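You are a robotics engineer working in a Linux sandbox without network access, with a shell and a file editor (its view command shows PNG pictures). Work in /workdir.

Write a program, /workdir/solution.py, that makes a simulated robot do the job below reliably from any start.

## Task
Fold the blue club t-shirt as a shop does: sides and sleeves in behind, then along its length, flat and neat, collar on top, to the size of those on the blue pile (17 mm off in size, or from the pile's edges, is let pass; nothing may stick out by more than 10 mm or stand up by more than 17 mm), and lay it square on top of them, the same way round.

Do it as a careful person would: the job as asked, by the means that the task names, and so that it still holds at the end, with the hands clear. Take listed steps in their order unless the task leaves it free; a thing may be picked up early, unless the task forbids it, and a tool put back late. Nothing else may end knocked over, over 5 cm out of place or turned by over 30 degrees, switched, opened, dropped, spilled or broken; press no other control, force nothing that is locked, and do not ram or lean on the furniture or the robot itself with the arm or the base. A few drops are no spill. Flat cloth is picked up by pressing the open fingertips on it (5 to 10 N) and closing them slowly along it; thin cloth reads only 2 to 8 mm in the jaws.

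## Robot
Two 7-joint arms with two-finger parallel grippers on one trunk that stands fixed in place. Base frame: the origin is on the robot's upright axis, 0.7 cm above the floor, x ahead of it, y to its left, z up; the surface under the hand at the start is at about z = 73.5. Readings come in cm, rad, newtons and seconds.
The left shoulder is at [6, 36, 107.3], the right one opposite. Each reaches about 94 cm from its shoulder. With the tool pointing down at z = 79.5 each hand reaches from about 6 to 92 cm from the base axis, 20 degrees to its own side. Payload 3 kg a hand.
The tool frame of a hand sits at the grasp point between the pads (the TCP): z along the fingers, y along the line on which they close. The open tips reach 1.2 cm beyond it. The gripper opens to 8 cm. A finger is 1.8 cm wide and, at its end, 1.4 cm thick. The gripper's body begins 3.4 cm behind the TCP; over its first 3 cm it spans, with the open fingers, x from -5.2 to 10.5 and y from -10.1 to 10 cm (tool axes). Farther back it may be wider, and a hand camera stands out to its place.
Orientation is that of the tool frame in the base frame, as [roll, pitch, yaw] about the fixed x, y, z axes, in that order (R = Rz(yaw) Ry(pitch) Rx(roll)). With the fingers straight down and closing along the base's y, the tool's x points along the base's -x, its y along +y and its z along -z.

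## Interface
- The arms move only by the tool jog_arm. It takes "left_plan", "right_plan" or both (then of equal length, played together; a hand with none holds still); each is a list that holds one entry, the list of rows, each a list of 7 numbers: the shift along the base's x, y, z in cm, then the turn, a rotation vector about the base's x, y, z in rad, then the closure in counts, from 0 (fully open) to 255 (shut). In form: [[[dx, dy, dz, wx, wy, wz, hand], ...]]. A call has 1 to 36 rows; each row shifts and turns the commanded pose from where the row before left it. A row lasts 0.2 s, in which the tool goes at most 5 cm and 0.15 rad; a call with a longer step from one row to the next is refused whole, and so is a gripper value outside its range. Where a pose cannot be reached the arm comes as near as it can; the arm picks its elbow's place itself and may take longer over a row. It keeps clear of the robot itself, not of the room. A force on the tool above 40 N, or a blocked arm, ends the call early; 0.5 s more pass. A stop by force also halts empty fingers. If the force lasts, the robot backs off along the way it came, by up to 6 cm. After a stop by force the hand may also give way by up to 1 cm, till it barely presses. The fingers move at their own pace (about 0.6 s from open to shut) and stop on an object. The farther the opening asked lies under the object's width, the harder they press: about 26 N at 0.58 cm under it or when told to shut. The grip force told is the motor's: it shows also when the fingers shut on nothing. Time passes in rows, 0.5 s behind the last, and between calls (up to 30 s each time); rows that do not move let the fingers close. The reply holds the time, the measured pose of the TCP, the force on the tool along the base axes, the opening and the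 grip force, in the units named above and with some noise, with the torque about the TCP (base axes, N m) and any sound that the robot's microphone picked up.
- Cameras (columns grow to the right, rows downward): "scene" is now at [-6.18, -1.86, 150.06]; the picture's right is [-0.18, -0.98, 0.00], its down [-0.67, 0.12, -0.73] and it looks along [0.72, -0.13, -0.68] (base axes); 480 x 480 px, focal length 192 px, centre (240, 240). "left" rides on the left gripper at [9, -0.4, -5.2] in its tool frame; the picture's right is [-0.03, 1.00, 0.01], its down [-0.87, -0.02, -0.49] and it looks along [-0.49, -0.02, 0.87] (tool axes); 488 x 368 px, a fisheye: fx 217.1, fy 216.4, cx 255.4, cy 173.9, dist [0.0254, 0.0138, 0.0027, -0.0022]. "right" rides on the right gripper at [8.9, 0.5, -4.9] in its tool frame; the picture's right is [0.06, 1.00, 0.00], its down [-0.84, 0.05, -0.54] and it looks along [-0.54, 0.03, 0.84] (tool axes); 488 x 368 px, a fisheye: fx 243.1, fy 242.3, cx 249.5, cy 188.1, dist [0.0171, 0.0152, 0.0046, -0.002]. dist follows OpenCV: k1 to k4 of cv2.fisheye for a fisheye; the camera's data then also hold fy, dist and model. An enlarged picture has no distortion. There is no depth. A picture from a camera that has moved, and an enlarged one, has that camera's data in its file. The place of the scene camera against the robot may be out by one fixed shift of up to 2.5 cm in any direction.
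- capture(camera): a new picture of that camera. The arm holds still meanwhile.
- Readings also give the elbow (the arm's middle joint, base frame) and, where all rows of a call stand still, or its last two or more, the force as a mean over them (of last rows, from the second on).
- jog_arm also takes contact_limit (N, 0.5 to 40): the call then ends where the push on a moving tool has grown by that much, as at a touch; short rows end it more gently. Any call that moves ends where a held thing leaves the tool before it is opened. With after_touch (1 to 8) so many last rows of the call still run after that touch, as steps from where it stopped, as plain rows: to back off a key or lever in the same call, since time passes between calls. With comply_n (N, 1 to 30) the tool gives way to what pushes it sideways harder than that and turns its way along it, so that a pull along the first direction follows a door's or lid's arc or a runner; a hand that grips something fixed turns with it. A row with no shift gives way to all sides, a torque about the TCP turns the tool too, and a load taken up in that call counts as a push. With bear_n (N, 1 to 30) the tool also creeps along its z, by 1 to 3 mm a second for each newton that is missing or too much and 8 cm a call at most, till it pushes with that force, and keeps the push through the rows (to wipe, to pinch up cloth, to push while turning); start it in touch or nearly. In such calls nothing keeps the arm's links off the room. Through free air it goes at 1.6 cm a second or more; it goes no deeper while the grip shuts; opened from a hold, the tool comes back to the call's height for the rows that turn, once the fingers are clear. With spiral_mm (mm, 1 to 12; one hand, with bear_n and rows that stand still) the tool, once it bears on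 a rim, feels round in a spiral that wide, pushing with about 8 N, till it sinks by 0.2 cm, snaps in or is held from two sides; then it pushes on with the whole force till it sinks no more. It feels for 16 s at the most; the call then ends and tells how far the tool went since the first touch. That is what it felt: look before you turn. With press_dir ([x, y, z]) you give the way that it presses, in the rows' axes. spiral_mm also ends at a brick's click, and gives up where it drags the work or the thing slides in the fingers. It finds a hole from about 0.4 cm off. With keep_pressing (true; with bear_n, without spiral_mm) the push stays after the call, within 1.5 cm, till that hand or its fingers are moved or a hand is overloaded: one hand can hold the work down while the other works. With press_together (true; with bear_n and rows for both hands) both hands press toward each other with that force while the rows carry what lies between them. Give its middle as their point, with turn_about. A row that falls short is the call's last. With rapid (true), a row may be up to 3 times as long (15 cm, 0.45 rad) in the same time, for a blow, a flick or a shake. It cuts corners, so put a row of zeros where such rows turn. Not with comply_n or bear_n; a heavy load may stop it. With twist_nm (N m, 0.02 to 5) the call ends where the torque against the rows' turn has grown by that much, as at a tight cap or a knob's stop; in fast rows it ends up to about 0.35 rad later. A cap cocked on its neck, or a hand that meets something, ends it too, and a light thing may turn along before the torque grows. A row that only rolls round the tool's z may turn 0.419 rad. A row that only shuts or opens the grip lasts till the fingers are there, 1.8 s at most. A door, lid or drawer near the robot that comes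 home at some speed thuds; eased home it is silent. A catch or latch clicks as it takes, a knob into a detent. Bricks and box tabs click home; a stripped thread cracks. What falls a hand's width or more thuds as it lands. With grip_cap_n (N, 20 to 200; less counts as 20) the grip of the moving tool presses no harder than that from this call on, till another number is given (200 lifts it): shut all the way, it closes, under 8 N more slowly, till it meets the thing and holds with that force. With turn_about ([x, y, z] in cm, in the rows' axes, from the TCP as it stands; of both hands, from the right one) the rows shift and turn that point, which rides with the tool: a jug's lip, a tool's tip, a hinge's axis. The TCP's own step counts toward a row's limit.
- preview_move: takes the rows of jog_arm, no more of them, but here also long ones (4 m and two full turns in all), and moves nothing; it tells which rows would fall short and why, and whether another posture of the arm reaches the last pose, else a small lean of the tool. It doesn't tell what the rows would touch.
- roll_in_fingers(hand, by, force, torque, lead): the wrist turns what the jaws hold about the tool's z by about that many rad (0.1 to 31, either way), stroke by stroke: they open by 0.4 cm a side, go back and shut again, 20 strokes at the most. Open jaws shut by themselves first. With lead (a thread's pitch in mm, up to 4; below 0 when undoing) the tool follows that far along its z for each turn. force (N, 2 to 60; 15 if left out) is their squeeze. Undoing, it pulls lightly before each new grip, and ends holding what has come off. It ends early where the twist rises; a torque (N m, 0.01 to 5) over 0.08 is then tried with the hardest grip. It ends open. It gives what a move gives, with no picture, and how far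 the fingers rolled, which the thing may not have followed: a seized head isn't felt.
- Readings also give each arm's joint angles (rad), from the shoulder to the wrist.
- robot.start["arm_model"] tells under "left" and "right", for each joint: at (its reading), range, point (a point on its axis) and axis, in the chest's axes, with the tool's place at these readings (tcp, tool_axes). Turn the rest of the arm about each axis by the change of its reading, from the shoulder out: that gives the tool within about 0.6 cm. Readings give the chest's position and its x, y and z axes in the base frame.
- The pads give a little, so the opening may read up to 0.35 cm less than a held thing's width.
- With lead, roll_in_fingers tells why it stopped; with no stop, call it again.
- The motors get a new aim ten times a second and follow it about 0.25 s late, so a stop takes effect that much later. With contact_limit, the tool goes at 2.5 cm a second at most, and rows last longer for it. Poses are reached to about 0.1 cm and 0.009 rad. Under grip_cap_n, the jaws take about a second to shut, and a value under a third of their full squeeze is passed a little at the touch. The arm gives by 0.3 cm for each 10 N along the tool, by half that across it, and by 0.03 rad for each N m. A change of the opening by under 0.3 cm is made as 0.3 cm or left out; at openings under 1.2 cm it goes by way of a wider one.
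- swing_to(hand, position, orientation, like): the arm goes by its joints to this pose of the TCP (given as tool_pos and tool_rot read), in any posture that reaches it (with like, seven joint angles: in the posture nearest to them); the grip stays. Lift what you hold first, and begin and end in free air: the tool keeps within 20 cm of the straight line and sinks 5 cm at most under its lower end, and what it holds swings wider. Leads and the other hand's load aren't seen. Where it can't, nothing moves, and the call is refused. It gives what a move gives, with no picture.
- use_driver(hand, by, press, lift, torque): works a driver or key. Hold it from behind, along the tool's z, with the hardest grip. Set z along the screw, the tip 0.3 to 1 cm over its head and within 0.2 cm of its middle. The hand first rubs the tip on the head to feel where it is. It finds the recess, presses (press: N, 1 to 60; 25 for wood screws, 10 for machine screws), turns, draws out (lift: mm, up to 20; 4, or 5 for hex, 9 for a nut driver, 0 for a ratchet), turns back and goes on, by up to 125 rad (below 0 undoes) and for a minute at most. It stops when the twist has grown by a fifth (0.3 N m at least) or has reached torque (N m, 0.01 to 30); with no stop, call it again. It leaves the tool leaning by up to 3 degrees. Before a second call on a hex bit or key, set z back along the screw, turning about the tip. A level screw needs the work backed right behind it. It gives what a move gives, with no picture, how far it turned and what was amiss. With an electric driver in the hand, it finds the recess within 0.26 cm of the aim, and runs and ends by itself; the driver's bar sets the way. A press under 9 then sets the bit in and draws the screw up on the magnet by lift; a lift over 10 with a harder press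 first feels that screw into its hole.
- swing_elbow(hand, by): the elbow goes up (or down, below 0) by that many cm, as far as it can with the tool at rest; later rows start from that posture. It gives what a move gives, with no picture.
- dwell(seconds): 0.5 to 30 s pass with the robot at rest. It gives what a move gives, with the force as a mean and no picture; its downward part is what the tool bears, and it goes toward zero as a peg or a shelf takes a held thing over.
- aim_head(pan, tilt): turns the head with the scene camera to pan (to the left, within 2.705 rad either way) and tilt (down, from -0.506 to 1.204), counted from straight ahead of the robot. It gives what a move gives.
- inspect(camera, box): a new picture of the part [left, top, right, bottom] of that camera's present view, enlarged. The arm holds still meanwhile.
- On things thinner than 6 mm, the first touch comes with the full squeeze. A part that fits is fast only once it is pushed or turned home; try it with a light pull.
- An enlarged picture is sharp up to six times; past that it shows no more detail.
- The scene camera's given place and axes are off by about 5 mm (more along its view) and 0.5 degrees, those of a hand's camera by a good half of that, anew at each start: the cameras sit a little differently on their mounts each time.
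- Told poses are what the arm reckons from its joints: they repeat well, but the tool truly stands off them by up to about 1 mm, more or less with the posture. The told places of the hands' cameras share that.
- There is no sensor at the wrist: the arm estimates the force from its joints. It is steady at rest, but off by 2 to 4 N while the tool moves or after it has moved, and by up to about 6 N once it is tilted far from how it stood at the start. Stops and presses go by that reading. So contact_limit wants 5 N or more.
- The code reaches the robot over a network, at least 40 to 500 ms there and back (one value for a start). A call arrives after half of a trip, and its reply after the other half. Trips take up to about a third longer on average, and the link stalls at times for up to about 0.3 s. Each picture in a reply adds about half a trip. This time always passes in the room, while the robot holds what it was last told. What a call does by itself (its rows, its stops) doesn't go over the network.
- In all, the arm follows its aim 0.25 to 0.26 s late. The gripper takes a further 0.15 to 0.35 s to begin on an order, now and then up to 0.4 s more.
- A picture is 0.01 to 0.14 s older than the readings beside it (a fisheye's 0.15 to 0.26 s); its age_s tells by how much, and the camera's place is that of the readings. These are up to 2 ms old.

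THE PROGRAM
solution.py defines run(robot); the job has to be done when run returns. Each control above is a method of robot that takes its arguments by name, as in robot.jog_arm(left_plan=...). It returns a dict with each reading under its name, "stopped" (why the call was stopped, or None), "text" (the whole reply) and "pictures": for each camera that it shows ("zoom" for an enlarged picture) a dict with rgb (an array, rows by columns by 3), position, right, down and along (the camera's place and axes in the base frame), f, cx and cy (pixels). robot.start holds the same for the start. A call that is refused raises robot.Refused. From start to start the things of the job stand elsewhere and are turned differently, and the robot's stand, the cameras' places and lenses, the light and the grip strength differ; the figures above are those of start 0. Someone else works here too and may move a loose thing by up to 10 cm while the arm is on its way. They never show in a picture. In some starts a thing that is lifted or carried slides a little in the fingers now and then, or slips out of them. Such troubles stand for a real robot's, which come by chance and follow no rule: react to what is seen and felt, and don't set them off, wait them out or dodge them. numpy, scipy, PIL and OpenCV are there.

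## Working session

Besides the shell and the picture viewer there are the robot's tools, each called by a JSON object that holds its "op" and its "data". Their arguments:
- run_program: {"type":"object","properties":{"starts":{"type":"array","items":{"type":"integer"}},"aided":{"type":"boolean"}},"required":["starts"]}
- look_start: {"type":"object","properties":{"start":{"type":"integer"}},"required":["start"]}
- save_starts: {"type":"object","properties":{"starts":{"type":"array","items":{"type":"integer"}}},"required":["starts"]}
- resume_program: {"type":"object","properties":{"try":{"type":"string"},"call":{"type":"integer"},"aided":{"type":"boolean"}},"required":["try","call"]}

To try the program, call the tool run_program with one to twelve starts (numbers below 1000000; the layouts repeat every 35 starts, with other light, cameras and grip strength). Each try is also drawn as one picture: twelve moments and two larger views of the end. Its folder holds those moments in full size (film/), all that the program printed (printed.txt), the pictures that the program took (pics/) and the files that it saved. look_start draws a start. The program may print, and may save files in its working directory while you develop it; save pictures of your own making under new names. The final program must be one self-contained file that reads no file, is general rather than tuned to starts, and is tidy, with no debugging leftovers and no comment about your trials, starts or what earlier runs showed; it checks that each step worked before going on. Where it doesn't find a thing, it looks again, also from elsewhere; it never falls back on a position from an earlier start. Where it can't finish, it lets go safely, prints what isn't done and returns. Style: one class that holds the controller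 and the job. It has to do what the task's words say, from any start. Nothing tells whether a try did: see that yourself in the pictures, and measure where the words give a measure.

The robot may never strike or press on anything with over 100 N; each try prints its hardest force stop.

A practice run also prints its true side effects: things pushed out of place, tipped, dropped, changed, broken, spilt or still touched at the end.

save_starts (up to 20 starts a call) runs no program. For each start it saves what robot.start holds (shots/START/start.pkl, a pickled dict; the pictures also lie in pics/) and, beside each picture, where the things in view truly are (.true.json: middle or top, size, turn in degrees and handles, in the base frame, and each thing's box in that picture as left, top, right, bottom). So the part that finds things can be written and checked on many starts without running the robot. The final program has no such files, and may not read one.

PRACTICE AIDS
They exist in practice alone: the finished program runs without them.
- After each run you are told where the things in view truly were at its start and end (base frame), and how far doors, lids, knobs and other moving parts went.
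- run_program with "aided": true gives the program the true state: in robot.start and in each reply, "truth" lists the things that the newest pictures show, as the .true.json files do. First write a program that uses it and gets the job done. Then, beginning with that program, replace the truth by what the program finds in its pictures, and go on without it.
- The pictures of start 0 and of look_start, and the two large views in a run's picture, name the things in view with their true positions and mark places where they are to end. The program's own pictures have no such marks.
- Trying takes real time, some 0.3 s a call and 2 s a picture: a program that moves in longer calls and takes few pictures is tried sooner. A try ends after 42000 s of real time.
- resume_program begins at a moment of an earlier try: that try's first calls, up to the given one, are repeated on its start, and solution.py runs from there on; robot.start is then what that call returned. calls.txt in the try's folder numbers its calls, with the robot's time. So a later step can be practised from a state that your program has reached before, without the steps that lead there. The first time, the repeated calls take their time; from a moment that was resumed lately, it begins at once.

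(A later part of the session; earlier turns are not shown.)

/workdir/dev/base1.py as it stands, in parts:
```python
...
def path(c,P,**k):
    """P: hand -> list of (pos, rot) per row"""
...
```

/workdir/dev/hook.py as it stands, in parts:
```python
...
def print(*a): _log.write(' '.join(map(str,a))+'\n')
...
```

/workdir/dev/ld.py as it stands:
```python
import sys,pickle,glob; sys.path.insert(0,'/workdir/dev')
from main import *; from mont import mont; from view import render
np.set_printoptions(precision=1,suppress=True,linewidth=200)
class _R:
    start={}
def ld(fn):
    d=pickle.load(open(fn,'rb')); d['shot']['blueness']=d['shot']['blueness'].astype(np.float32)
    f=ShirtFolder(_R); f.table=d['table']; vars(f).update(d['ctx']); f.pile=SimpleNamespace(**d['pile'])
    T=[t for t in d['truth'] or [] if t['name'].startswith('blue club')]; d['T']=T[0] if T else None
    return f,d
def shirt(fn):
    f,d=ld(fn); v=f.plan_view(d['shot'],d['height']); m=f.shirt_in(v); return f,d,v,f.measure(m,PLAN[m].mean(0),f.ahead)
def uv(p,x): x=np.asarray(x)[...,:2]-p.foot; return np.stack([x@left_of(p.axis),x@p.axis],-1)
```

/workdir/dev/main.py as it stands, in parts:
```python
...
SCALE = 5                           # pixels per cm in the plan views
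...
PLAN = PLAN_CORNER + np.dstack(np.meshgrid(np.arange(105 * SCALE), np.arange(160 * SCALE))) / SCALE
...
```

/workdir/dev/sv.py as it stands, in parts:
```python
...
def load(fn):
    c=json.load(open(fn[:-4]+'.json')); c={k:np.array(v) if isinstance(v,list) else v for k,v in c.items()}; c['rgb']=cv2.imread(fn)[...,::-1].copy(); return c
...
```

View /tmp/m.png

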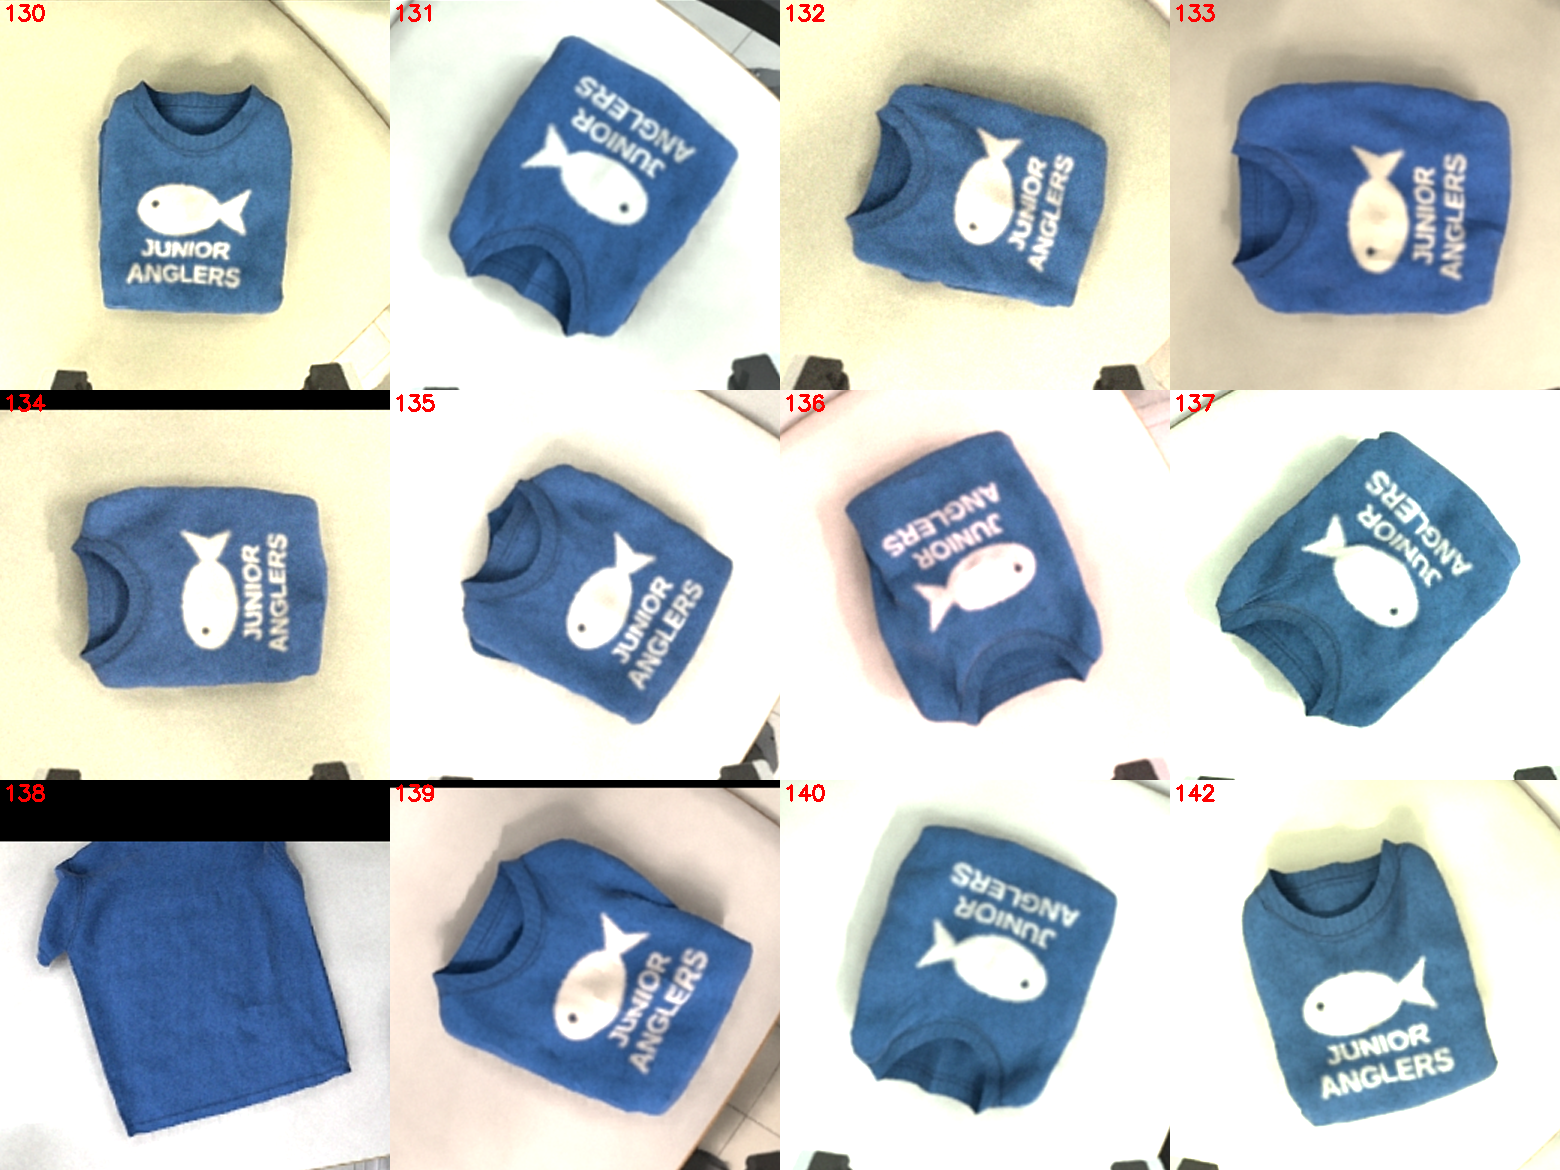

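```bash
cd /workdir && sed -n 1,34p runs/054_start138/log.txt | cut -c1-230; sed -n 1,8p runs/054_start138/arm.txt | cut -c1-200; grep -h "table " runs/054_*/log.txt | cut -c1-110; sed -n 8,12p runs/054_start138/calls.txt | cut -c1-250
```

```text
survey n0 t0 real0
      > 10 jog_arm stopped in row 24 (left hand): the force on the tool passed its limit at 41 N (the readings are from after the stop); the commande
    relief 1  n23 mid 3.6 med 3.6 max 4.1 []
    table 73.99 yaw 9.0 near 30.3 mat 29.5 origin [38.5 -3.1] pile c[ 53.1 -41.1] a19.5 L21.7 W18.2 h3.60 e[ 51.5 -40.8] ea20.2
    look 28 c[56.6  7.3] a13.3 L18.4 W22.0 area 350 flat/sl 0 0.488 0.558 off 8.9 open None 
pick n28 t44 real36 right
    pinch 35 diff 0.07 r [65.7 -2.1  1.3] lean0.01 F4 w0.51 dt 10.1
draw_out n35 t56 real116 right
    pinch 42  l [58.   2.1  1.4] lean0.01 F4 w0.31 dt 7.3
lay_hanging_side_out n42 t72 real356
    look 52 c[65.  -1.3] a14.3 L31.2 W31.2 area 992 flat/sl 0 0.638 0.554 off -1.0 open None 
    fit 0.89 axis 21 crease 10 hem 2 sleeves 1
    pinch 60 diff 0.03 l [47.2  7.   1.5] lean0.01 F4 w0.27 r [ 57.8 -17.7   1.5] lean0.00 F6 w0.31 dt 8.1
draw_taut n60 t108 real610 27.5 3.141592653589793
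    -> 26.819369865826456
lay_away n60 t108 real610 26.819369865826456 3.141592653589793
    look 73 c[59.  -0.4] a5.7 L40.5 W31.4 area 1336 flat/sl 0 0.585 0.560 off -1.1 open None 
lay_by_shoulders n73 t134 real802
    pinch 79 diff 0.05 l [76.2 14.8  1.4] lean0.01 F5 w0.47 r [ 78.3 -12.1   1.4] lean0.01 F5 w0.43 dt 16.9
lay_toward n79 t150 real965 26.951161384994155 0.35
    look 87 c[58.8  0.1] a9.0 L41.0 W31.6 area 1313 flat/sl 0 0.488 0.492 off -0.0 open None 
lay_by_shoulders n87 t168 real1147
    pinch 93 diff 0.02 l [74.6 16.4  1.5] lean0.00 F3 w0.47 r [ 77.8 -10.6   1.4] lean0.01 F4 w0.47 dt 17.2
lay_toward n93 t186 real1282 27.15401996021952 0.35
    look 101 c[59.6 -0.2] a11.6 L40.1 W31.8 area 1278 flat/sl 0 0.488 0.473 off -0.1 open None 
lay_by_shoulders n101 t203 real1431
    pinch 107 diff 0.03 l [75.3 16.8  1.4] lean0.00 F4 w0.35 r [ 78.2 -10.3   1.4] lean0.01 F5 w0.51 dt 16.8
lay_toward n107 t220 real1584 27.227061905391118 0.35
    look 115 c[60.7 -1.4] a15.5 L40.1 W31.7 area 1267 flat/sl 0 0.535 0.437 off -0.7 open None 
lay_by_shoulders n115 t236 real1729
    pinch 121 diff 0.03 l [75.4 16.5  1.4] lean0.00 F4 w0.43 r [ 78.5 -10.6   1.5] lean0.00 F5 w0.43 dt 17.1
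lay_toward n121 t253 real1843 27.28444611862224 0.35
    look 129 c[61.2 -1.7] a18.8 L40.0 W31.3 area 1225 flat/sl 0 0.514 0.463 off -0.4 open None 
lay_by_shoulders n129 t272 real1986
2 jog_a t2.7 wall 99 [47.  23.  33.  -0.  -0.2 -0. ] e[  8.  35. 140.] q[ 0.2 -0.2  0.1  2.3  0.1  1.3  0.2] | [ 47.  -23.   33.    0.   -0.2  -0. ] e[  8. -35. 140.] q[ 0.2 -0.2  0.   2.3  0.1  1.3  
9 jog_a t11.2 wall 34 [39.8 25.2  4.8 -0.  -0.  -0. ] e[ 20.  33. 136.] q[ 0.2  0.2  0.1  2.8 -0.2  0.1  0.4] | [ 47.  -23.   33.    0.   -0.2  -0. ] e[  8. -35. 140.] q[ 0.2 -0.2  0.   2.3  0.1  1.3 
10 jog_a t16.8 wall 34 [39.8 25.1  1.7 -0.   0.   0. ] e[ 24.  31. 134.] q[ 0.3  0.3  0.   2.8 -0.2  0.   0.5] | [ 47.  -23.   33.    0.   -0.2  -0. ] e[  8. -35. 140.] q[ 0.2 -0.2  0.   2.3  0.1  1.3
11 jog_a t21.4 wall 34 [56.  46.  30.  -1.6  0.  -0. ] e[ 11.  38. 139.] q[ 0.1 -0.1 -0.3  2.2 -0.   1.  -1.8] | [ 47.  -23.   32.6   0.   -0.2  -0. ] e[  8. -35. 140.] q[ 0.2 -0.2  0.   2.3  0.1  1.3
12 jog_a t23.7 wall 33 [56.  46.  30.  -1.6  0.  -0. ] e[ 11.  38. 139.] q[ 0.1 -0.1 -0.3  2.2 -0.   1.  -1.7] | [ 56.2 -36.9  36.    0.6  -0.3  -0.2] e[ 16. -35. 138.] q[ 0.1  0.1 -0.1  1.9 -0.2  1.5
15 jog_a t26.9 wall 32 [56.  46.  30.  -1.6  0.  -0. ] e[ 11.  38. 139.] q[ 0.1 -0.1 -0.3  2.2 -0.   1.  -1.7] | [ 63.3 -39.6  27.    0.6  -0.3  -0.2] e[ 24. -35. 134.] q[ 0.1  0.3 -0.1  1.8 -0.2  1.4
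18 jog_a t30.2 wall 34 [56.  46.  29.9 -1.6  0.  -0. ] e[ 11.  38. 139.] q[ 0.1 -0.1 -0.3  2.2 -0.   1.  -1.7] | [ 56.7 -30.7  27.    0.6  -0.3  -0.2] e[ 19. -34. 137.] q[ 0.2  0.2 -0.   2.  -0.2  1.4
21 jog_a t33.2 wall 33 [56.  46.  29.9 -1.6  0.  -0. ] e[ 11.  38. 139.] q[ 0.1 -0.1 -0.3  2.2 -0.   1.  -1.7] | [ 56.5 -37.   27.    0.6  -0.3  -0.2] e[ 18. -35. 138.] q[ 0.1  0.1 -0.1  2.  -0.2  1.3
    table 73.49 yaw -2.3 near 45.7 mat 44.5 origin [47.6  8.9] pile c[ 71.8 -34.2] a-47.2 L21.9 W18.1 h3.20 e[
    table 74.11 yaw -13.8 near 33.5 mat 37.5 origin [38.5 -2.7] pile c[ 45.9 -44.5] a-7.3 L21.8 W18.2 h3.60 e[
    table 73.39 yaw 11.8 near 34.1 mat 36.5 origin [38.5 16.7] pile c[ 68.8 -18.8] a41.7 L21.7 W18.2 h3.60 e[ 
    table 73.81 yaw 5.8 near 34.7 mat 34.0 origin [38.5  9.2] pile c[ 68.4 -28.1] a24.9 L21.8 W18.1 h3.40 e[ 6
    table 74.39 yaw -9.5 near 33.1 mat 42.5 origin [38.5  8.3] pile c[ 60.7 -35.2] a-28.7 L21.7 W18.2 h3.20 e[
    table 73.84 yaw -3.5 near 46.1 mat 38.0 origin [47.8  1.2] pile c[ 71.5 -39.2] a6.2 L21.7 W18.1 h3.30 e[ 6
    table 74.38 yaw -13.5 near 43.3 mat 43.5 origin [46.5  1.7] pile c[ 60. -45.] a70.2 L21.7 W18.0 h3.50 e[ 5
    table 74.02 yaw 2.3 near 24.3 mat 47.0 origin [38.5 13.7] pile c[ 59.2 -25.5] a21.1 L21.7 W18.0 h3.90 e[ 5
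    table 73.99 yaw 9.0 near 30.3 mat 29.5 origin [38.5 -3.1] pile c[ 53.1 -41.1] a19.5 L21.7 W18.2 h3.60 e[ 5
    table 73.88 yaw 13.8 near 44.1 mat 23.5 origin [47.5 -2.1] pile c[ 72.6 -34.8] a16.9 L21.9 W18.2 h3.20 e[ 
    table 73.49 yaw -1.2 near 41.7 mat 38.5 origin [43.3  4.3] pile c[ 67.1 -35.6] a84.7 L21.7 W18.1 h3.60 e[ 
    table 73.24 yaw 12.2 near 46.7 mat 16.5 origin [50.1 -3.7] pile c[ 83.6 -38.5] a-16.2 L21.7 W18.0 h3.00 e[
8 8.2 s capture
9 11.2 s jog_arm
10 16.8 s jog_arm
11 21.4 s jog_arm
12 23.7 s jog_arm
```

```bash
cd /workdir && grep -n -A22 "^fold_side" runs/054_start132/log.txt | head -40 | cut -c1-220; grep -E '^(16[0-9]|17[0-9]|18[0-9]|19[0-9]|20[0-9]|21[0-9]) ' runs/054_start132/arm.txt | cut -c1-260
```

```text
36:fold_side n162 t297 real1651 right
37-      > 163 preview_move right hand would fall short: row 14, 15 (row 14: joint 2 at its end (1 is at the shoulder); short by 2.2 cm and 0.489 rad)
38-      > 164 preview_move right hand would fall short: row 14, 15 (row 14: joint 2 at its end (1 is at the shoulder); short by 2.2 cm and 0.489 rad)
39-      > 165 preview_move right hand would fall short: row 14, 15 (row 14: joint 2 at its end (1 is at the shoulder); short by 2.1 cm and 0.471 rad)
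40-    pinch 172 diff 0.02 r [75.5  0.5  1.5] lean0.01 F5 w0.39 l [42.9  3.4  1.6] lean0.36 F6 w0.30 dt 13.5
41-      > 173 jog_arm left hand : row 17 (row 17: joint 6 at its end (1 is at the shoulder); short by 0.4 cm and 0.0 rad)
42-      > 173 jog_arm the right forearm leant on something, up to 80 N
43-      > 173 jog_arm stopped in row 18 (right hand): the arm was blocked; the commanded pose is now the measured one
44-      > 174 jog_arm the right forearm leant on something, up to 13 N
45-The side fold had a setback: a pose was out of reach.
46-    look 180 c[59.1 19.5] a10.7 L42.5 W31.3 area 1426 flat/sl 0 0.677 0.658 off -1.6 open None 
47:fold_side n180 t333 real1928 right
48-    pinch 188 diff 0.02 r [75.4  0.2  1.5] lean0.00 F5 w0.39 l [42.8  3.5  1.4] lean0.01 F5 w0.36 dt 13.3
49-      swing 194 right [ 0.3  0.6  0.6  1.5 -0.5  1.  -2.6]
50-    look 197 c[58.  22.8] a12.2 L42.3 W23.3 area 1050 flat/sl 0 0.749 0.513 off 2.1 open None 
51:fold_side n197 t368 real2155 left
52-    pinch 205 diff 0.12 l [65.  43.9  1.4] lean0.00 F4 w0.18 r [36.1 28.2  1.5] lean0.00 F7 w0.24 dt 9.0
53-    look 215 c[58.5 19.8] a11.3 L42.7 W16.7 area 718 flat/sl 0 0.472 0.503 off -1.1 open None 
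54-fold_length n215 t405 real2324
55-    look 218 c[58.5 19.8] a11.3 L42.7 W16.7 area 717 flat/sl 0 0.472 0.503 off -1.1 open None 
56-    pinch 226 diff 0.05 l [36.8 21.4  1.7] lean0.20 F6 w0.30 r [39.6  9.9  2. ] lean0.20 F5 w0.24 dt 8.6
57-carry_to_pile n230 t431 real2502
58-    pile 233 c[ 68.8 -18.8] a41.8 L21.7 W18.0 h3.30 e[ 67.2 -19.1] ea42.2
59-    look 236 c[66.4 21.7] a12.2 L20.9 W17.6 area 345 flat/sl 0 0.439 0.452 off -0.6 open None 
60-    pinch 242 diff 0.02 r [60.2 20.2  1.8] lean0.23 F13 w0.72 dt 13.1
61-    over: emblem moved [ 0.5 -0. ] hang None
62-    rel [0.1 5.3] w 0.48
63-square_up n248 t467 real2995
64-    relief 3  n272 mid 5.9 med 5.3 max 6.2 []
65-    stack 272 L-0.9-0.3 R+0.7-0.9 F-1.6-2.2 C+1.9+1.4 p1.9 bulge 0.7
66-tweak n272 t513 real3377 2.200000000000003
67-    rel [0.3 0.9] w 0.39
68-    relief 4  n294 mid 5.9 med 5.2 max 6.1 []
69-    stack 294 L-1.1+0.7 R+0.4-1.4 F+0.1+1.1 C+0.2-0.5 p1.1 bulge 0.7
70-tweak n294 t562 real3740 2.100000000000003
71-    rel [-7.8 18.4] w 0.27
72-    relief 5  n314 mid 5.8 med 5.0 max 6.1 []
73-    stack 314 L-1.4-0.1 R+0.7-0.7 F+0.2+1.0 C+0.3+0.1 p1.1 bulge 0.8
160 jog_a t295.2 wall 37 [54.7 56.8 30.  -1.4  0.  -0. ] e[ 13.  39. 139.] q[-0.4 -0.   0.   2.2  0.   1.  -1.8] | [50.4 18.  41.1  3.4  0.4  0.1] e[ 16. -23. 136.] q[ 0.8  0.3  0.1  1.6 -0.3  1.  -2.3]
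166 jog_a t301.1 wall 35 [46.7 36.7 13.9 -0.6 -0.  -0. ] e[ 14.  36. 139.] q[-0.3 -0.   0.2  2.7  0.   0.5 -0.6] | [75.3  0.5 14.   3.3  0.  -0. ] e[ 34. -22. 117.] q[ 0.4  1.   0.1  1.  -0.1  1.1 -2.8]
167 jog_a t303.7 wall 35 [42.7  3.4  5.8 -0.6  0.3 -0.2] e[ 20.  21. 133.] q[ 0.9  0.4 -0.2  2.6 -0.  -0.2  0.2] | [75.4  0.4 10.7  3.3  0.   0. ] e[ 34. -22. 115.] q[ 0.4  1.1  0.1  1.  -0.1  1.1 -2.8]
170 jog_a t307.2 wall 35 [42.6  3.4  1.8 -0.6  0.3 -0.2] e[ 22.  18. 130.] q[ 0.9  0.6 -0.1  2.5 -0.  -0.3  0.2] | [75.4  0.4  1.8  3.3  0.  -0. ] e[ 35. -22. 109.] q[ 0.4  1.3  0.1  0.9 -0.1  1.  -2.8]
171 jog_a t308.9 wall 35 [42.8  3.4  1.6 -0.6  0.3 -0.2] e[ 22.  18. 129.] q[ 0.9  0.6 -0.1  2.5 -0.  -0.3  0.2] | [75.5  0.4  1.5  3.3  0.  -0. ] e[ 35. -21. 109.] q[ 0.4  1.3  0.1  0.9 -0.1  1.  -2.8]
172 jog_a t314.6 wall 35 [42.9  3.4  1.6 -0.6  0.3 -0.2] e[ 22.  18. 129.] q[ 0.9  0.6 -0.1  2.5 -0.  -0.3  0.2] | [75.5  0.5  1.5  3.3  0.   0. ] e[ 35. -22. 109.] q[ 0.4  1.3  0.1  0.9 -0.1  1.  -2.8]
173 jog_a t318.8 wall 43 [40.9 12.7  3.5 -0.6  0.3 -0.3] e[ 28.  30. 130.] q[ 0.1  0.5  0.4  2.8  0.  -0.6 -0.2] | [71.2 22.9  5.8  3.9  0.8  0.7] e[ 30. -15. 102.] q[ 0.8  1.5 -0.1  0.8 -0.2 -0.3 -2.8]
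174 jog_a t322.9 wall 35 [42.6  3.4  1.8 -0.6  0.3 -0.2] e[ 23.  19. 129.] q[ 0.7  0.6  0.1  2.5  0.5 -0.3 -0.3] | [75.5  0.3  1.7  3.3 -0.  -0. ] e[ 35. -22. 108.] q[ 0.4  1.3  0.2  0.8 -0.2  1.  -2.8]
175 jog_a t324.2 wall 35 [42.6  3.4  1.8 -0.6  0.3 -0.2] e[ 23.  19. 129.] q[ 0.7  0.6  0.1  2.5  0.5 -0.3 -0.3] | [75.5  0.3  1.7  3.3 -0.  -0. ] e[ 35. -22. 108.] q[ 0.4  1.3  0.2  0.8 -0.2  1.  -2.8]
176 jog_a t325.4 wall 34 [42.6  3.4  5.8 -0.6  0.3 -0.2] e[ 20.  21. 132.] q[ 0.8  0.4  0.1  2.6  0.5 -0.2 -0.3] | [75.5  0.4  5.7  3.3 -0.  -0. ] e[ 35. -22. 112.] q[ 0.4  1.2  0.2  0.9 -0.2  1.1 -2.8]
177 jog_a t328.7 wall 34 [46.6 36.9 14.  -0.6  0.   0. ] e[ 14.  36. 139.] q[ 0.2 -0.  -0.2  2.7 -0.   0.4 -0.6] | [75.5  0.2 13.9  3.3  0.   0. ] e[ 35. -23. 117.] q[ 0.4  1.   0.2  1.  -0.2  1.1 -2.8]
178 jog_a t332.1 wall 37 [54.8 56.8 30.  -1.4 -0.   0. ] e[ 13.  39. 139.] q[ 0.  -0.  -0.4  2.2 -0.   1.  -1.8] | [50.2 18.2 41.1  3.4  0.4  0.1] e[ 17. -24. 136.] q[ 0.7  0.3  0.3  1.6 -0.4  1.  -2.2]
182 jog_a t337.3 wall 34 [46.7 36.8 14.   0.2  0.   0. ] e[ 14.  36. 139.] q[ 0.1 -0.  -0.2  2.7 -0.   0.5  0.2] | [75.4  0.2 14.   3.3 -0.   0. ] e[ 34. -23. 117.] q[ 0.4  1.   0.2  1.  -0.2  1.1 -2.8]
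183 jog_a t339.6 wall 34 [42.8  3.5  5.8  0.2 -0.   0. ] e[ 21.  23. 133.] q[ 0.7  0.4  0.   2.4 -0.   0.3  0.9] | [75.5  0.2 10.8  3.3 -0.  -0. ] e[ 35. -23. 115.] q[ 0.4  1.1  0.2  1.  -0.2  1.1 -2.8]
186 jog_a t343.1 wall 34 [42.7  3.5  1.8  0.2 -0.  -0. ] e[ 23.  21. 131.] q[ 0.7  0.5  0.   2.4 -0.   0.3  0.9] | [75.4  0.2  1.9  3.3 -0.   0. ] e[ 36. -22. 109.] q[ 0.4  1.3  0.2  0.9 -0.2  1.  -2.8]
187 jog_a t344.9 wall 34 [42.8  3.5  1.4  0.2  0.  -0. ] e[ 23.  21. 131.] q[ 0.7  0.5  0.   2.4 -0.   0.2  0.9] | [75.4  0.2  1.5  3.3 -0.   0. ] e[ 36. -22. 109.] q[ 0.4  1.3  0.2  0.9 -0.2  1.  -2.8]
188 jog_a t350.6 wall 34 [42.8  3.5  1.4  0.2  0.  -0. ] e[ 23.  21. 131.] q[ 0.7  0.5  0.   2.4 -0.   0.2  0.9] | [75.4  0.2  1.5  3.3  0.  -0. ] e[ 36. -22. 109.] q[ 0.4  1.3  0.2  0.9 -0.2  1.  -2.8]
189 jog_a t354.7 wall 40 [41.  12.2  2.4  0.2  0.  -0.3] e[ 28.  33. 132.] q[-0.1  0.5  0.6  2.7  0.2 -0.1  0.4] | [71.1 22.8  2.7  3.9  0.6  0.6] e[ 32. -17. 102.] q[ 0.6  1.5  0.2  0.8 -0.8  0.1 -2.6]
190 jog_a t356.2 wall 40 [41.  12.2  2.4  0.2  0.  -0.3] e[ 28.  33. 131.] q[-0.1  0.5  0.6  2.7  0.2 -0.2  0.4] | [71.1 22.8  2.8  3.9  0.6  0.6] e[ 32. -17. 102.] q[ 0.6  1.5  0.2  0.8 -0.8  0.1 -2.6]
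191 jog_a t357.5 wall 41 [40.8 13.6  6.9  0.2  0.1 -0.3] e[ 24.  36. 135.] q[-0.3  0.4  0.8  2.8  0.2 -0.   0.4] | [70.8 24.3  7.3  3.9  0.6  0.6] e[ 32. -17. 105.] q[ 0.6  1.4  0.2  0.9 -0.8  0.1 -2.6]
192 jog_a t360.9 wall 34 [46.7 36.7 14.1  0.2 -0.  -0. ] e[ 14.  36. 139.] q[-0.6 -0.   0.6  2.7  0.   0.5  0.1] | [74.6  5.8 14.   3.9  0.   0. ] e[ 35. -22. 113.] q[ 0.3  1.2  0.5  0.8 -0.5  1.2 -3.2]
193 jog_a t363.0 wall 33 [50.7 46.9 22.  -0.6  0.  -0. ] e[ 12.  36. 140.] q[-0.6 -0.1  0.4  2.5  0.1  0.7 -0.9] | [62.3 11.7 27.4  3.6  0.2  0.1] e[ 28. -25. 129.] q[ 0.3  0.6  0.6  1.5 -0.5  1.  -2.6]
194 swing t364.8 wall 38 [50.7 46.9 22.  -0.6  0.   0. ] e[ 12.  36. 140.] q[-0.6 -0.1  0.4  2.5  0.1  0.7 -0.9] | [62.3 11.7 27.4  3.6  0.2  0.1] e[ 24. -21. 130.] q[ 0.7  0.5  0.   1.5 -0.1  0.9 -2.8]
195 jog_a t366.7 wall 37 [54.7 56.8 30.  -1.4 -0.   0. ] e[ 13.  39. 139.] q[-0.7 -0.   0.3  2.2  0.   1.  -1.8] | [50.  17.4 41.   3.4  0.4  0.1] e[ 15. -24. 136.] q[ 0.9  0.2  0.   1.7 -0.3  0.9 -2.3]
199 jog_a t374.0 wall 36 [65.1 43.9 13.8 -2.9  0.   0. ] e[ 25.  45. 132.] q[-0.6  0.5  0.5  2.  -0.3  0.7 -2.8] | [42.1 -0.9 13.9  0.2  0.  -0. ] e[ 15. -25. 137.] q[ 1.   0.2 -0.2  2.4  0.1  0.5  0.5]
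200 jog_a t376.1 wall 52 [65.  43.9 10.9 -2.9  0.   0. ] e[ 27.  45. 131.] q[-0.6  0.5  0.5  2.  -0.4  0.7 -2.8] | [36.  28.3  5.7  0.2  0.  -0. ] e[ 17.  -9. 121.] q[ 1.2  0.9 -0.1  1.5  0.1  0.8  0.9]
203 jog_a t379.6 wall 52 [65.  43.9  1.8 -2.9 -0.  -0. ] e[ 31.  47. 126.] q[-0.5  0.7  0.4  2.  -0.5  0.5 -2.7] | [36.  28.2  1.9  0.2  0.  -0. ] e[ 17.  -8. 119.] q[ 1.2  0.9 -0.1  1.5  0.1  0.7  0.9]
204 jog_a t381.3 wall 53 [65.  43.9  1.4 -2.9 -0.  -0. ] e[ 31.  47. 125.] q[-0.5  0.7  0.3  2.  -0.5  0.5 -2.7] | [36.  28.3  1.4  0.2  0.  -0. ] e[ 17.  -8. 119.] q[ 1.2  1.  -0.1  1.5  0.1  0.7  0.9]
205 jog_a t383.0 wall 53 [65.  43.9  1.4 -2.9  0.  -0. ] e[ 31.  47. 126.] q[-0.5  0.7  0.3  2.  -0.5  0.5 -2.7] | [36.1 28.2  1.5  0.2  0.  -0. ] e[ 17.  -8. 119.] q[ 1.2  1.  -0.1  1.5  0.1  0.7  0.9]
206 jog_a t387.2 wall 44 [70.2 20.3  2.4 -2.9 -0.1  0.3] e[ 36.  33. 121.] q[ 0.   0.9  0.3  1.6 -0.6  1.  -2.2] | [38.1 17.9  2.3  0.2 -0.1  0.3] e[ 23. -15. 126.] q[0.8 0.7 0.2 2.  0.4 0.2 0.4]
207 jog_a t388.7 wall 44 [70.1 20.3  2.4 -2.9 -0.1  0.3] e[ 36.  32. 121.] q[ 0.   0.9  0.3  1.5 -0.6  1.  -2.2] | [38.1 18.   2.3  0.2 -0.1  0.3] e[ 23. -15. 126.] q[0.8 0.7 0.2 2.  0.4 0.2 0.4]
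208 jog_a t390.6 wall 42 [70.5 18.9  6.9 -2.9 -0.1  0.3] e[ 35.  32. 122.] q[ 0.   0.8  0.3  1.5 -0.6  1.  -2.3] | [38.4 16.5  6.8  0.2 -0.1  0.3] e[ 22. -17. 129.] q[0.8 0.6 0.2 2.1 0.4 0.3 0.4]
209 jog_a t393.9 wall 35 [66.  40.6 14.  -2.9 -0.  -0. ] e[ 26.  44. 132.] q[-0.5  0.5  0.5  2.  -0.3  0.7 -2.8] | [42.  -1.  14.   0.2 -0.   0. ] e[ 16. -26. 137.] q[ 0.9  0.2 -0.1  2.4  0.   0.5  0.5]
210 jog_a t396.6 wall 35 [63.2 44.8 18.  -2.5 -0.  -0. ] e[ 22.  43. 135.] q[-0.6  0.3  0.4  2.1 -0.2  0.7 -2.6] | [43.8  4.5 20.7  1.   0.1  0. ] e[ 15. -26. 137.] q[ 0.8  0.2 -0.   2.3 -0.1  0.6 -0.1]
211 jog_a t399.2 wall 35 [60.4 48.6 22.  -2.1 -0.   0. ] e[ 19.  41. 137.] q[-0.6  0.2  0.4  2.2 -0.1  0.8 -2.3] | [45.4 10.3 27.5  1.8  0.2  0.1] e[ 15. -26. 137.] q[ 0.8  0.2  0.1  2.1 -0.2  0.8 -0.8]
212 jog_a t401.3 wall 36 [57.5 52.8 26.  -1.8 -0.   0. ] e[ 16.  40. 138.] q[-0.6  0.1  0.3  2.2 -0.   0.9 -2. ] | [47.2 15.8 34.3  2.6  0.3  0.1] e[ 15. -24. 136.] q[ 0.8  0.2  0.1  1.8 -0.3  0.8 -1.5]
213 jog_a t403.2 wall 39 [54.7 56.9 30.  -1.4  0.   0. ] e[ 13.  39. 139.] q[-0.7 -0.   0.3  2.2  0.   1.  -1.8] | [49.  21.4 40.9  3.4  0.4  0.1] e[ 17. -22. 134.] q[ 0.8  0.3  0.2  1.5 -0.4  1.  -2.3]
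216 jog_a t406.3 wall 37 [54.8 56.9 30.  -1.4  0.   0. ] e[ 13.  39. 139.] q[-0.7 -0.   0.3  2.2  0.   1.  -1.8] | [49.1 17.7 41.   3.4  0.4  0.1] e[ 16. -24. 136.] q[ 0.8  0.2  0.2  1.7 -0.4  1.  -2.3]
```

```bash
cd /workdir && cat > /tmp/ts.py <<'E'
import glob,re,numpy as np
seen={}
for r in sorted(glob.glob('runs/04[6-9]_*')+glob.glob('runs/05[034]_*')):
    try: L=open(r+'/log.txt').read().split('\n'); A=open(r+'/arm.txt').read().split('\n')
    except: continue
    t=[l for l in L if l.strip().startswith('table')]
    if not t: continue
    yaw=np.radians(float(re.search(r'yaw (\S+)',t[0])[1])); o=np.array(re.search(r'origin \[(.*?)\]',t[0])[1].split(),float)
    a=np.array([np.cos(yaw),np.sin(yaw)]); l=np.array([-a[1],a[0]])
    for x in A[:6]:
        p=np.array(re.search(r'\[(.*?)\]',x)[1].split(),float)
        if p[2]<6: break
    seen[int(r.split('start')[1])%35]='t%.0f R%.1f L%.1f'%(np.linalg.norm(p[:2]-[6,36]),np.linalg.norm(o+33.2*a-.7*l-[6,-36]),np.linalg.norm(o+32*a-3*l-[6,36]))
print(*['%d:%s |'%k for k in sorted(seen.items())])
E
python3 /tmp/ts.py; ls runs/054_start138/*.pkl | head -12 | xargs -n1 basename | tr '\n' ' '; python3 dev/view.py 4 390 runs/054_start138/v0[4-9]_shirt.pkl runs/054_start138/v1[59]_shirt.pkl
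```

```text
0:t43 R80.5 L77.7 | 1:t44 R73.1 L75.6 | 2:t50 R85.9 L84.0 | 3:t36 R79.5 L71.0 | 4:t36 R81.0 L70.0 | 5:t49 R86.6 L82.4 | 6:t41 R79.2 L70.5 | 7:t46 R72.9 L76.3 | 8:t45 R83.6 L79.3 | 9:t41 R79.0 L70.6 | 10:t42 R76.6 L76.8 | 11:t44 R72.3 L78.3 | 12:t37 R78.3 L72.0 | 15:t38 R79.9 L70.7 | 16:t37 R78.8 L71.6 | 17:t46 R85.5 L67.1 | 18:t43 R73.5 L75.6 | 19:t42 R73.4 L75.9 | 20:t40 R75.5 L74.1 | 21:t44 R80.6 L76.5 | 22:t51 R82.6 L68.7 | 23:t41 R77.1 L72.3 | 24:t41 R76.1 L74.7 | 25:t46 R86.2 L79.9 | 26:t48 R69.1 L79.9 | 27:t31 R87.8 L66.3 | 28:t36 R81.2 L69.9 | 29:t44 R75.5 L73.0 | 30:t49 R82.4 L83.6 | 31:t50 R78.3 L83.8 | 32:t42 R82.8 L68.9 | 33:t35 R75.3 L74.5 | 34:t42 R84.6 L80.5 |
hm_01_.pkl hm_02_.pkl hm_03_.pkl v01_pile.pkl v02_shirt.pkl v03_trail.pkl v04_shirt.pkl v05_shirt.pkl v06_shirt.pkl v07_shirt.pkl v08_shirt.pkl v09_shirt.pkl 
```

View /tmp/m.png

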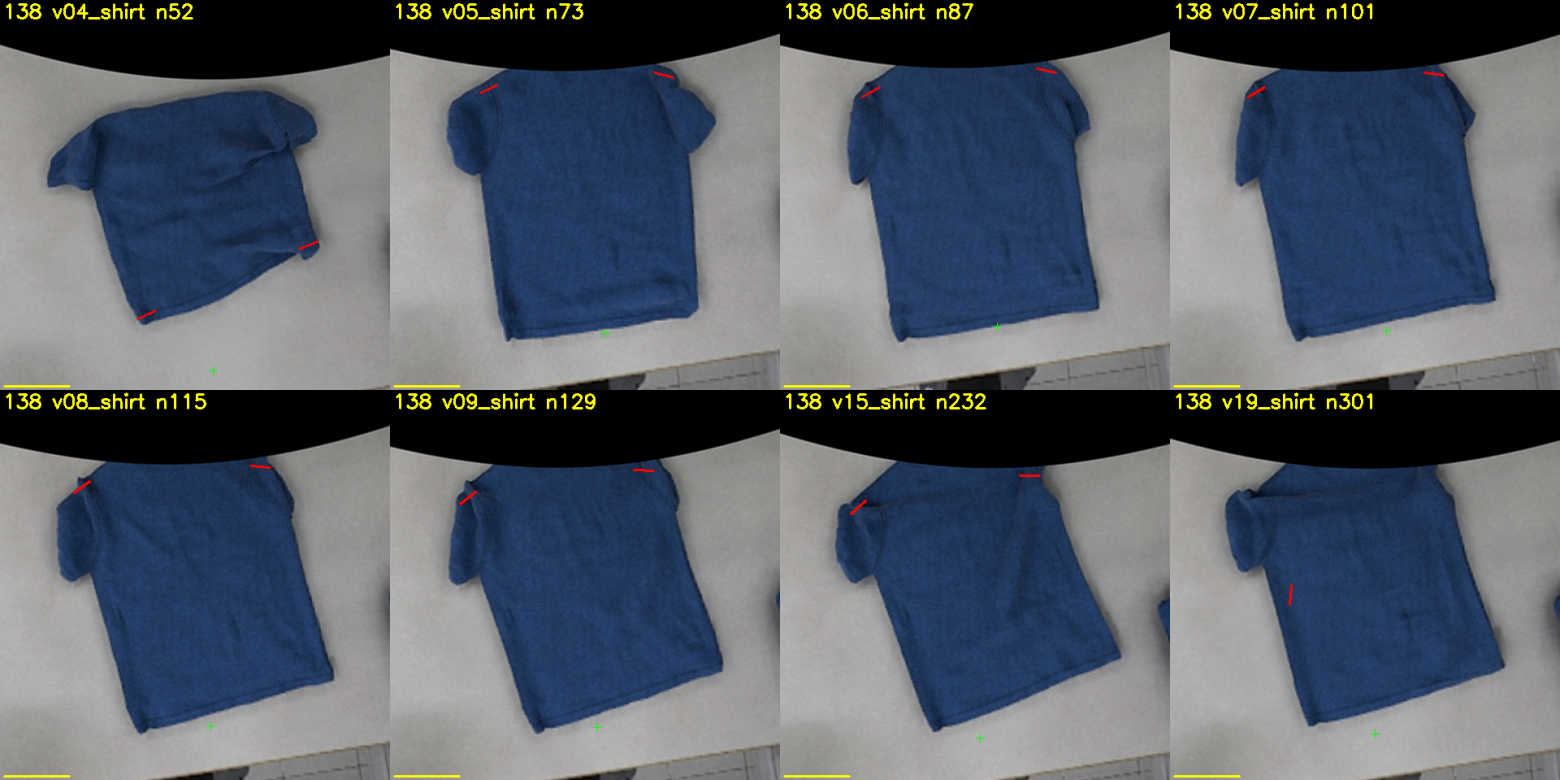

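```bash
cd /workdir && cat > /tmp/fov.py <<'E'
import glob,pickle,numpy as np,sys
sys.path.insert(0,'dev')
rows=[]
done=set()
for r in sorted(glob.glob('runs/04[2-9]_*')+glob.glob('runs/05[034]_*')):
    n=int(r.split('start')[1])
    fs=sorted(glob.glob(r+'/v0*_shirt.pkl'))
    if not fs or n in done: continue
    s=pickle.load(open(fs[0],'rb'))['shot']
    if 'gripper' not in s: continue
    done.add(n)
    p,R,_=s['gripper']; al=R.inv().apply(s['along']); e=R.inv().apply(s['position']-p)
    tilt=np.degrees(np.arctan2(-al[0],al[2]))
    th=np.linspace(0,1.3,1000); d=th*np.polyval([*s['dist'][::-1],1],th**2)
    top=np.degrees(np.interp(s['cy']/s['fy'],d,th))
    rows.append((top-tilt,n,tilt,top,s['fy'],s['cy'],*e,np.degrees(al[1])))
for x in sorted(rows)[:10]+sorted(rows)[-4:]: print('lim %.1f start %d tilt %.1f top %.1f fy %.0f cy %.0f eye %.1f %.1f %.1f side %.1f'%x)
a=np.array(rows); print(len(a),a.mean(0).round(1),a.std(0).round(1),a.min(0).round(1),a.max(0).round(1),sep='\n')
E
python3 /tmp/fov.py
```

```text
lim 1.1 start 138 tilt 38.6 top 39.7 fy 257 cy 176 eye 9.2 -0.3 -5.1 side 4.0
lim 3.4 start 79 tilt 38.4 top 41.8 fy 239 cy 178 eye 9.5 -0.5 -5.3 side -1.4
lim 3.6 start 25 tilt 39.0 top 42.6 fy 236 cy 179 eye 8.8 -0.3 -5.1 side -0.9
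lim 4.0 start 89 tilt 36.6 top 40.6 fy 245 cy 173 eye 8.9 -0.6 -5.1 side -3.4
lim 4.1 start 18 tilt 39.1 top 43.2 fy 241 cy 182 eye 9.2 -0.3 -5.0 side -1.7
lim 4.9 start 60 tilt 39.1 top 44.0 fy 232 cy 181 eye 9.1 -0.5 -5.1 side 1.9
lim 5.0 start 37 tilt 38.4 top 43.3 fy 250 cy 187 eye 9.2 -0.0 -5.1 side -2.6
lim 5.9 start 90 tilt 38.5 top 44.4 fy 241 cy 188 eye 9.2 0.5 -5.2 side -1.0
lim 6.1 start 3 tilt 36.7 top 42.8 fy 236 cy 181 eye 9.2 0.6 -5.2 side 0.2
lim 6.3 start 101 tilt 35.4 top 41.7 fy 238 cy 177 eye 9.4 -0.2 -5.3 side -3.5
lim 17.2 start 65 tilt 29.5 top 46.7 fy 219 cy 184 eye 8.6 -0.4 -4.9 side 2.7
lim 17.2 start 136 tilt 30.3 top 47.5 fy 234 cy 193 eye 8.8 0.0 -4.8 side 3.2
lim 17.4 start 82 tilt 29.3 top 46.7 fy 229 cy 187 eye 8.5 -0.1 -5.0 side -0.3
lim 18.8 start 81 tilt 29.4 top 48.3 fy 218 cy 188 eye 9.0 0.5 -4.8 side -1.3
69
[ 10.5  83.3  34.1  44.6 233.1 183.7   8.9   0.   -5.1   0.4]
[ 3.9 41.2  3.   2.  10.2  4.8  0.3  0.3  0.2  2.3]
[  1.1   0.   29.3  39.7 214.3 173.    8.3  -0.6  -5.5  -3.8]
[ 18.8 142.   39.1  48.4 257.4 195.    9.6   0.7  -4.7   4. ]
```

```bash
cd /workdir && cat > /tmp/raw.py <<'E'
import sys; sys.path.insert(0,'dev')
from ld import *
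import cv2
ims=[]
for f in ['runs/054_start138/v06_shirt.pkl','runs/054_start138/v21_shirt.pkl','runs/054_start136/v06_shirt.pkl','runs/054_start136/v08_shirt.pkl']:
    s=pickle.load(open(f,'rb'))['shot']; im=s['rgb'][...,::-1].copy(); p,R,o=s['gripper']
    def px(P):
        r=R.apply(P)+p-s['position']; x,y,z=(r@s[a] for a in('right','down','along')); rad=np.hypot(x,y); a=np.arctan2(rad,z); g=a*np.polyval([*s['dist'][::-1],1],a*a)/rad
        return np.c_[s['cx']+s['f']*x*g,s['cy']+s['fy']*y*g]
    for z in (1.6,0,-1.2,-2.5):
        for y in np.arange(-10,10.1,1):
            cv2.circle(im,tuple(np.int32(px(np.array([[1,y,z]]))[0]).tolist()),1,(0,0,255) if y%5 else (0,255,0),-1)
    cv2.putText(im,'%.1f'%o,(5,20),0,.6,(0,255,255),1); ims.append(im)
cv2.imwrite('/tmp/m.png',cv2.resize(np.vstack([np.hstack(ims[:2]),np.hstack(ims[2:])]),None,fx=1.4,fy=1.4))
E
python3 /tmp/raw.py
```

```text
(no output)
```

View /tmp/m.png

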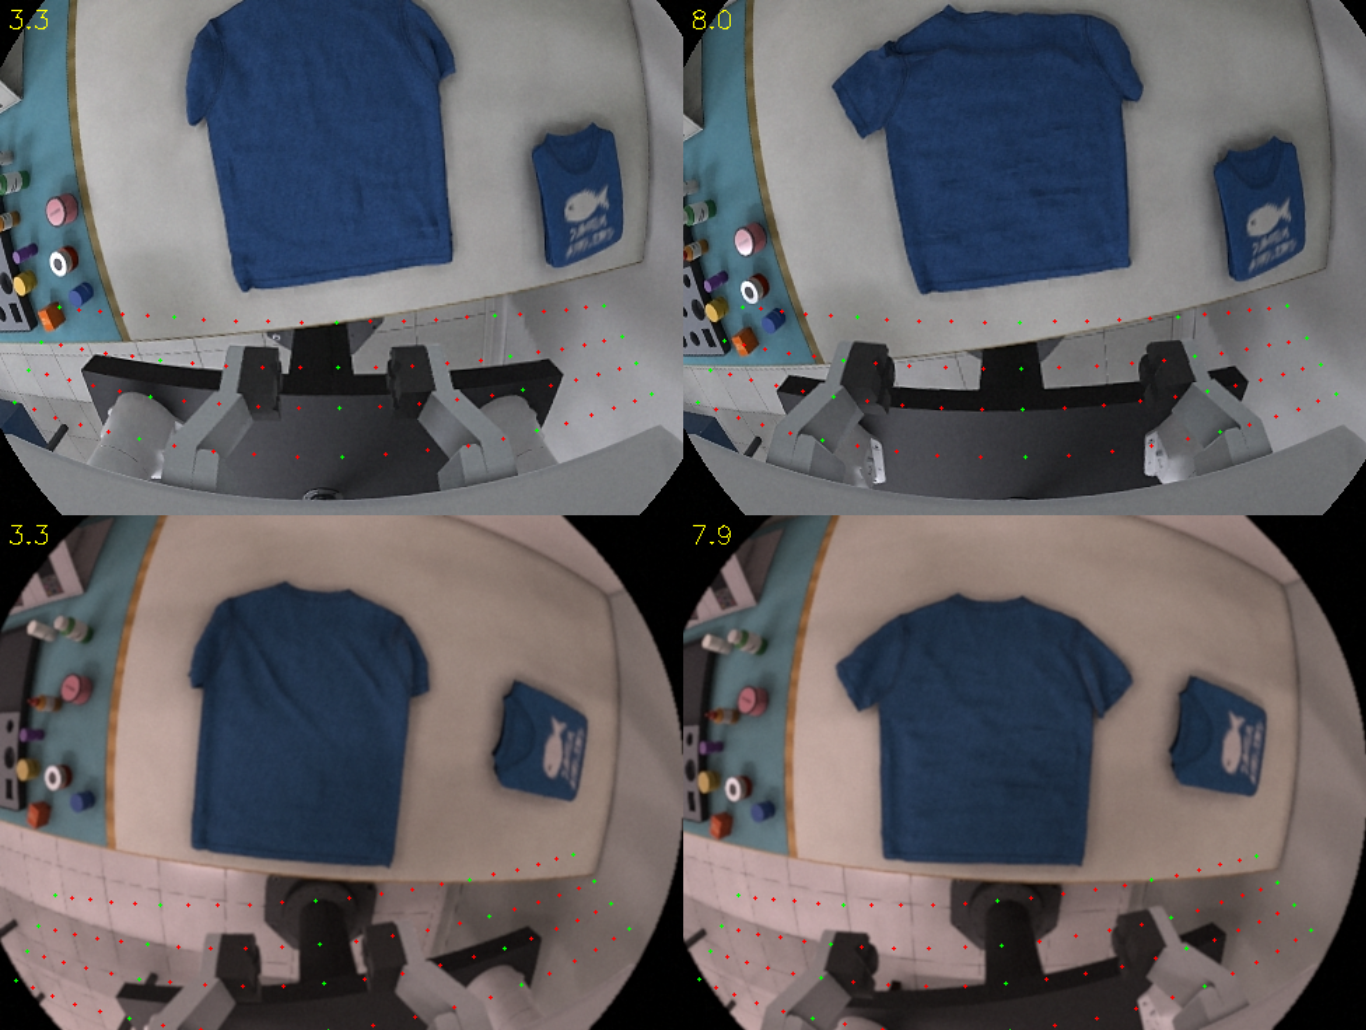

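```bash
cd /workdir && cat > /tmp/wh.py <<'E'
import sys; sys.path.insert(0,'dev')
from ld import *
from multiprocessing import Pool
def one(r):
    o=[]
    for fn in sorted(glob.glob(r+'/v*_shirt.pkl'))[:12]:
        try: f,d,v,p=shirt(fn)
        except Exception: continue
        D=ndimage.distance_transform_edt(v.seen)/SCALE; a=(PLAN-p.middle)@f.ahead
        o.append((D[p.mask&(a>0)].min(),D[p.mask&(a<0)].min()))
    o=np.array(o); return '%s f%.1f b%.1f'%(r.split('start')[1],*o.min(0))
with Pool(8) as P: print(*P.map(one,sorted(sum((glob.glob('runs/%s_*'%n) for n in sys.argv[1:]),[]))),sep=' | ')
E
python3 /tmp/wh.py 049 050 054
```

```text
101 f1.6 b3.8 | 103 f9.8 b0.6 | 104 f9.2 b3.2 | 106 f14.2 b2.4 | 111 f9.2 b2.6 | 115 f12.4 b0.6 | 82 f16.2 b2.8 | 89 f0.2 b3.7 | 90 f1.6 b4.2 | 93 f4.6 b1.2 | 120 f8.0 b4.2 | 121 f8.0 b3.4 | 122 f9.7 b4.3 | 123 f6.1 b2.2 | 124 f12.9 b1.2 | 125 f5.6 b4.1 | 126 f5.6 b2.6 | 127 f3.5 b2.2 | 128 f4.6 b4.0 | 129 f10.6 b3.0 | 130 f5.6 b6.2 | 131 f4.3 b1.1 | 132 f10.5 b2.8 | 133 f9.2 b5.2 | 134 f1.0 b1.5 | 135 f10.0 b5.9 | 136 f15.1 b4.9 | 137 f3.4 b2.4 | 138 f0.2 b5.2 | 139 f1.8 b2.6 | 140 f11.2 b3.5 | 142 f10.8 b3.2
```

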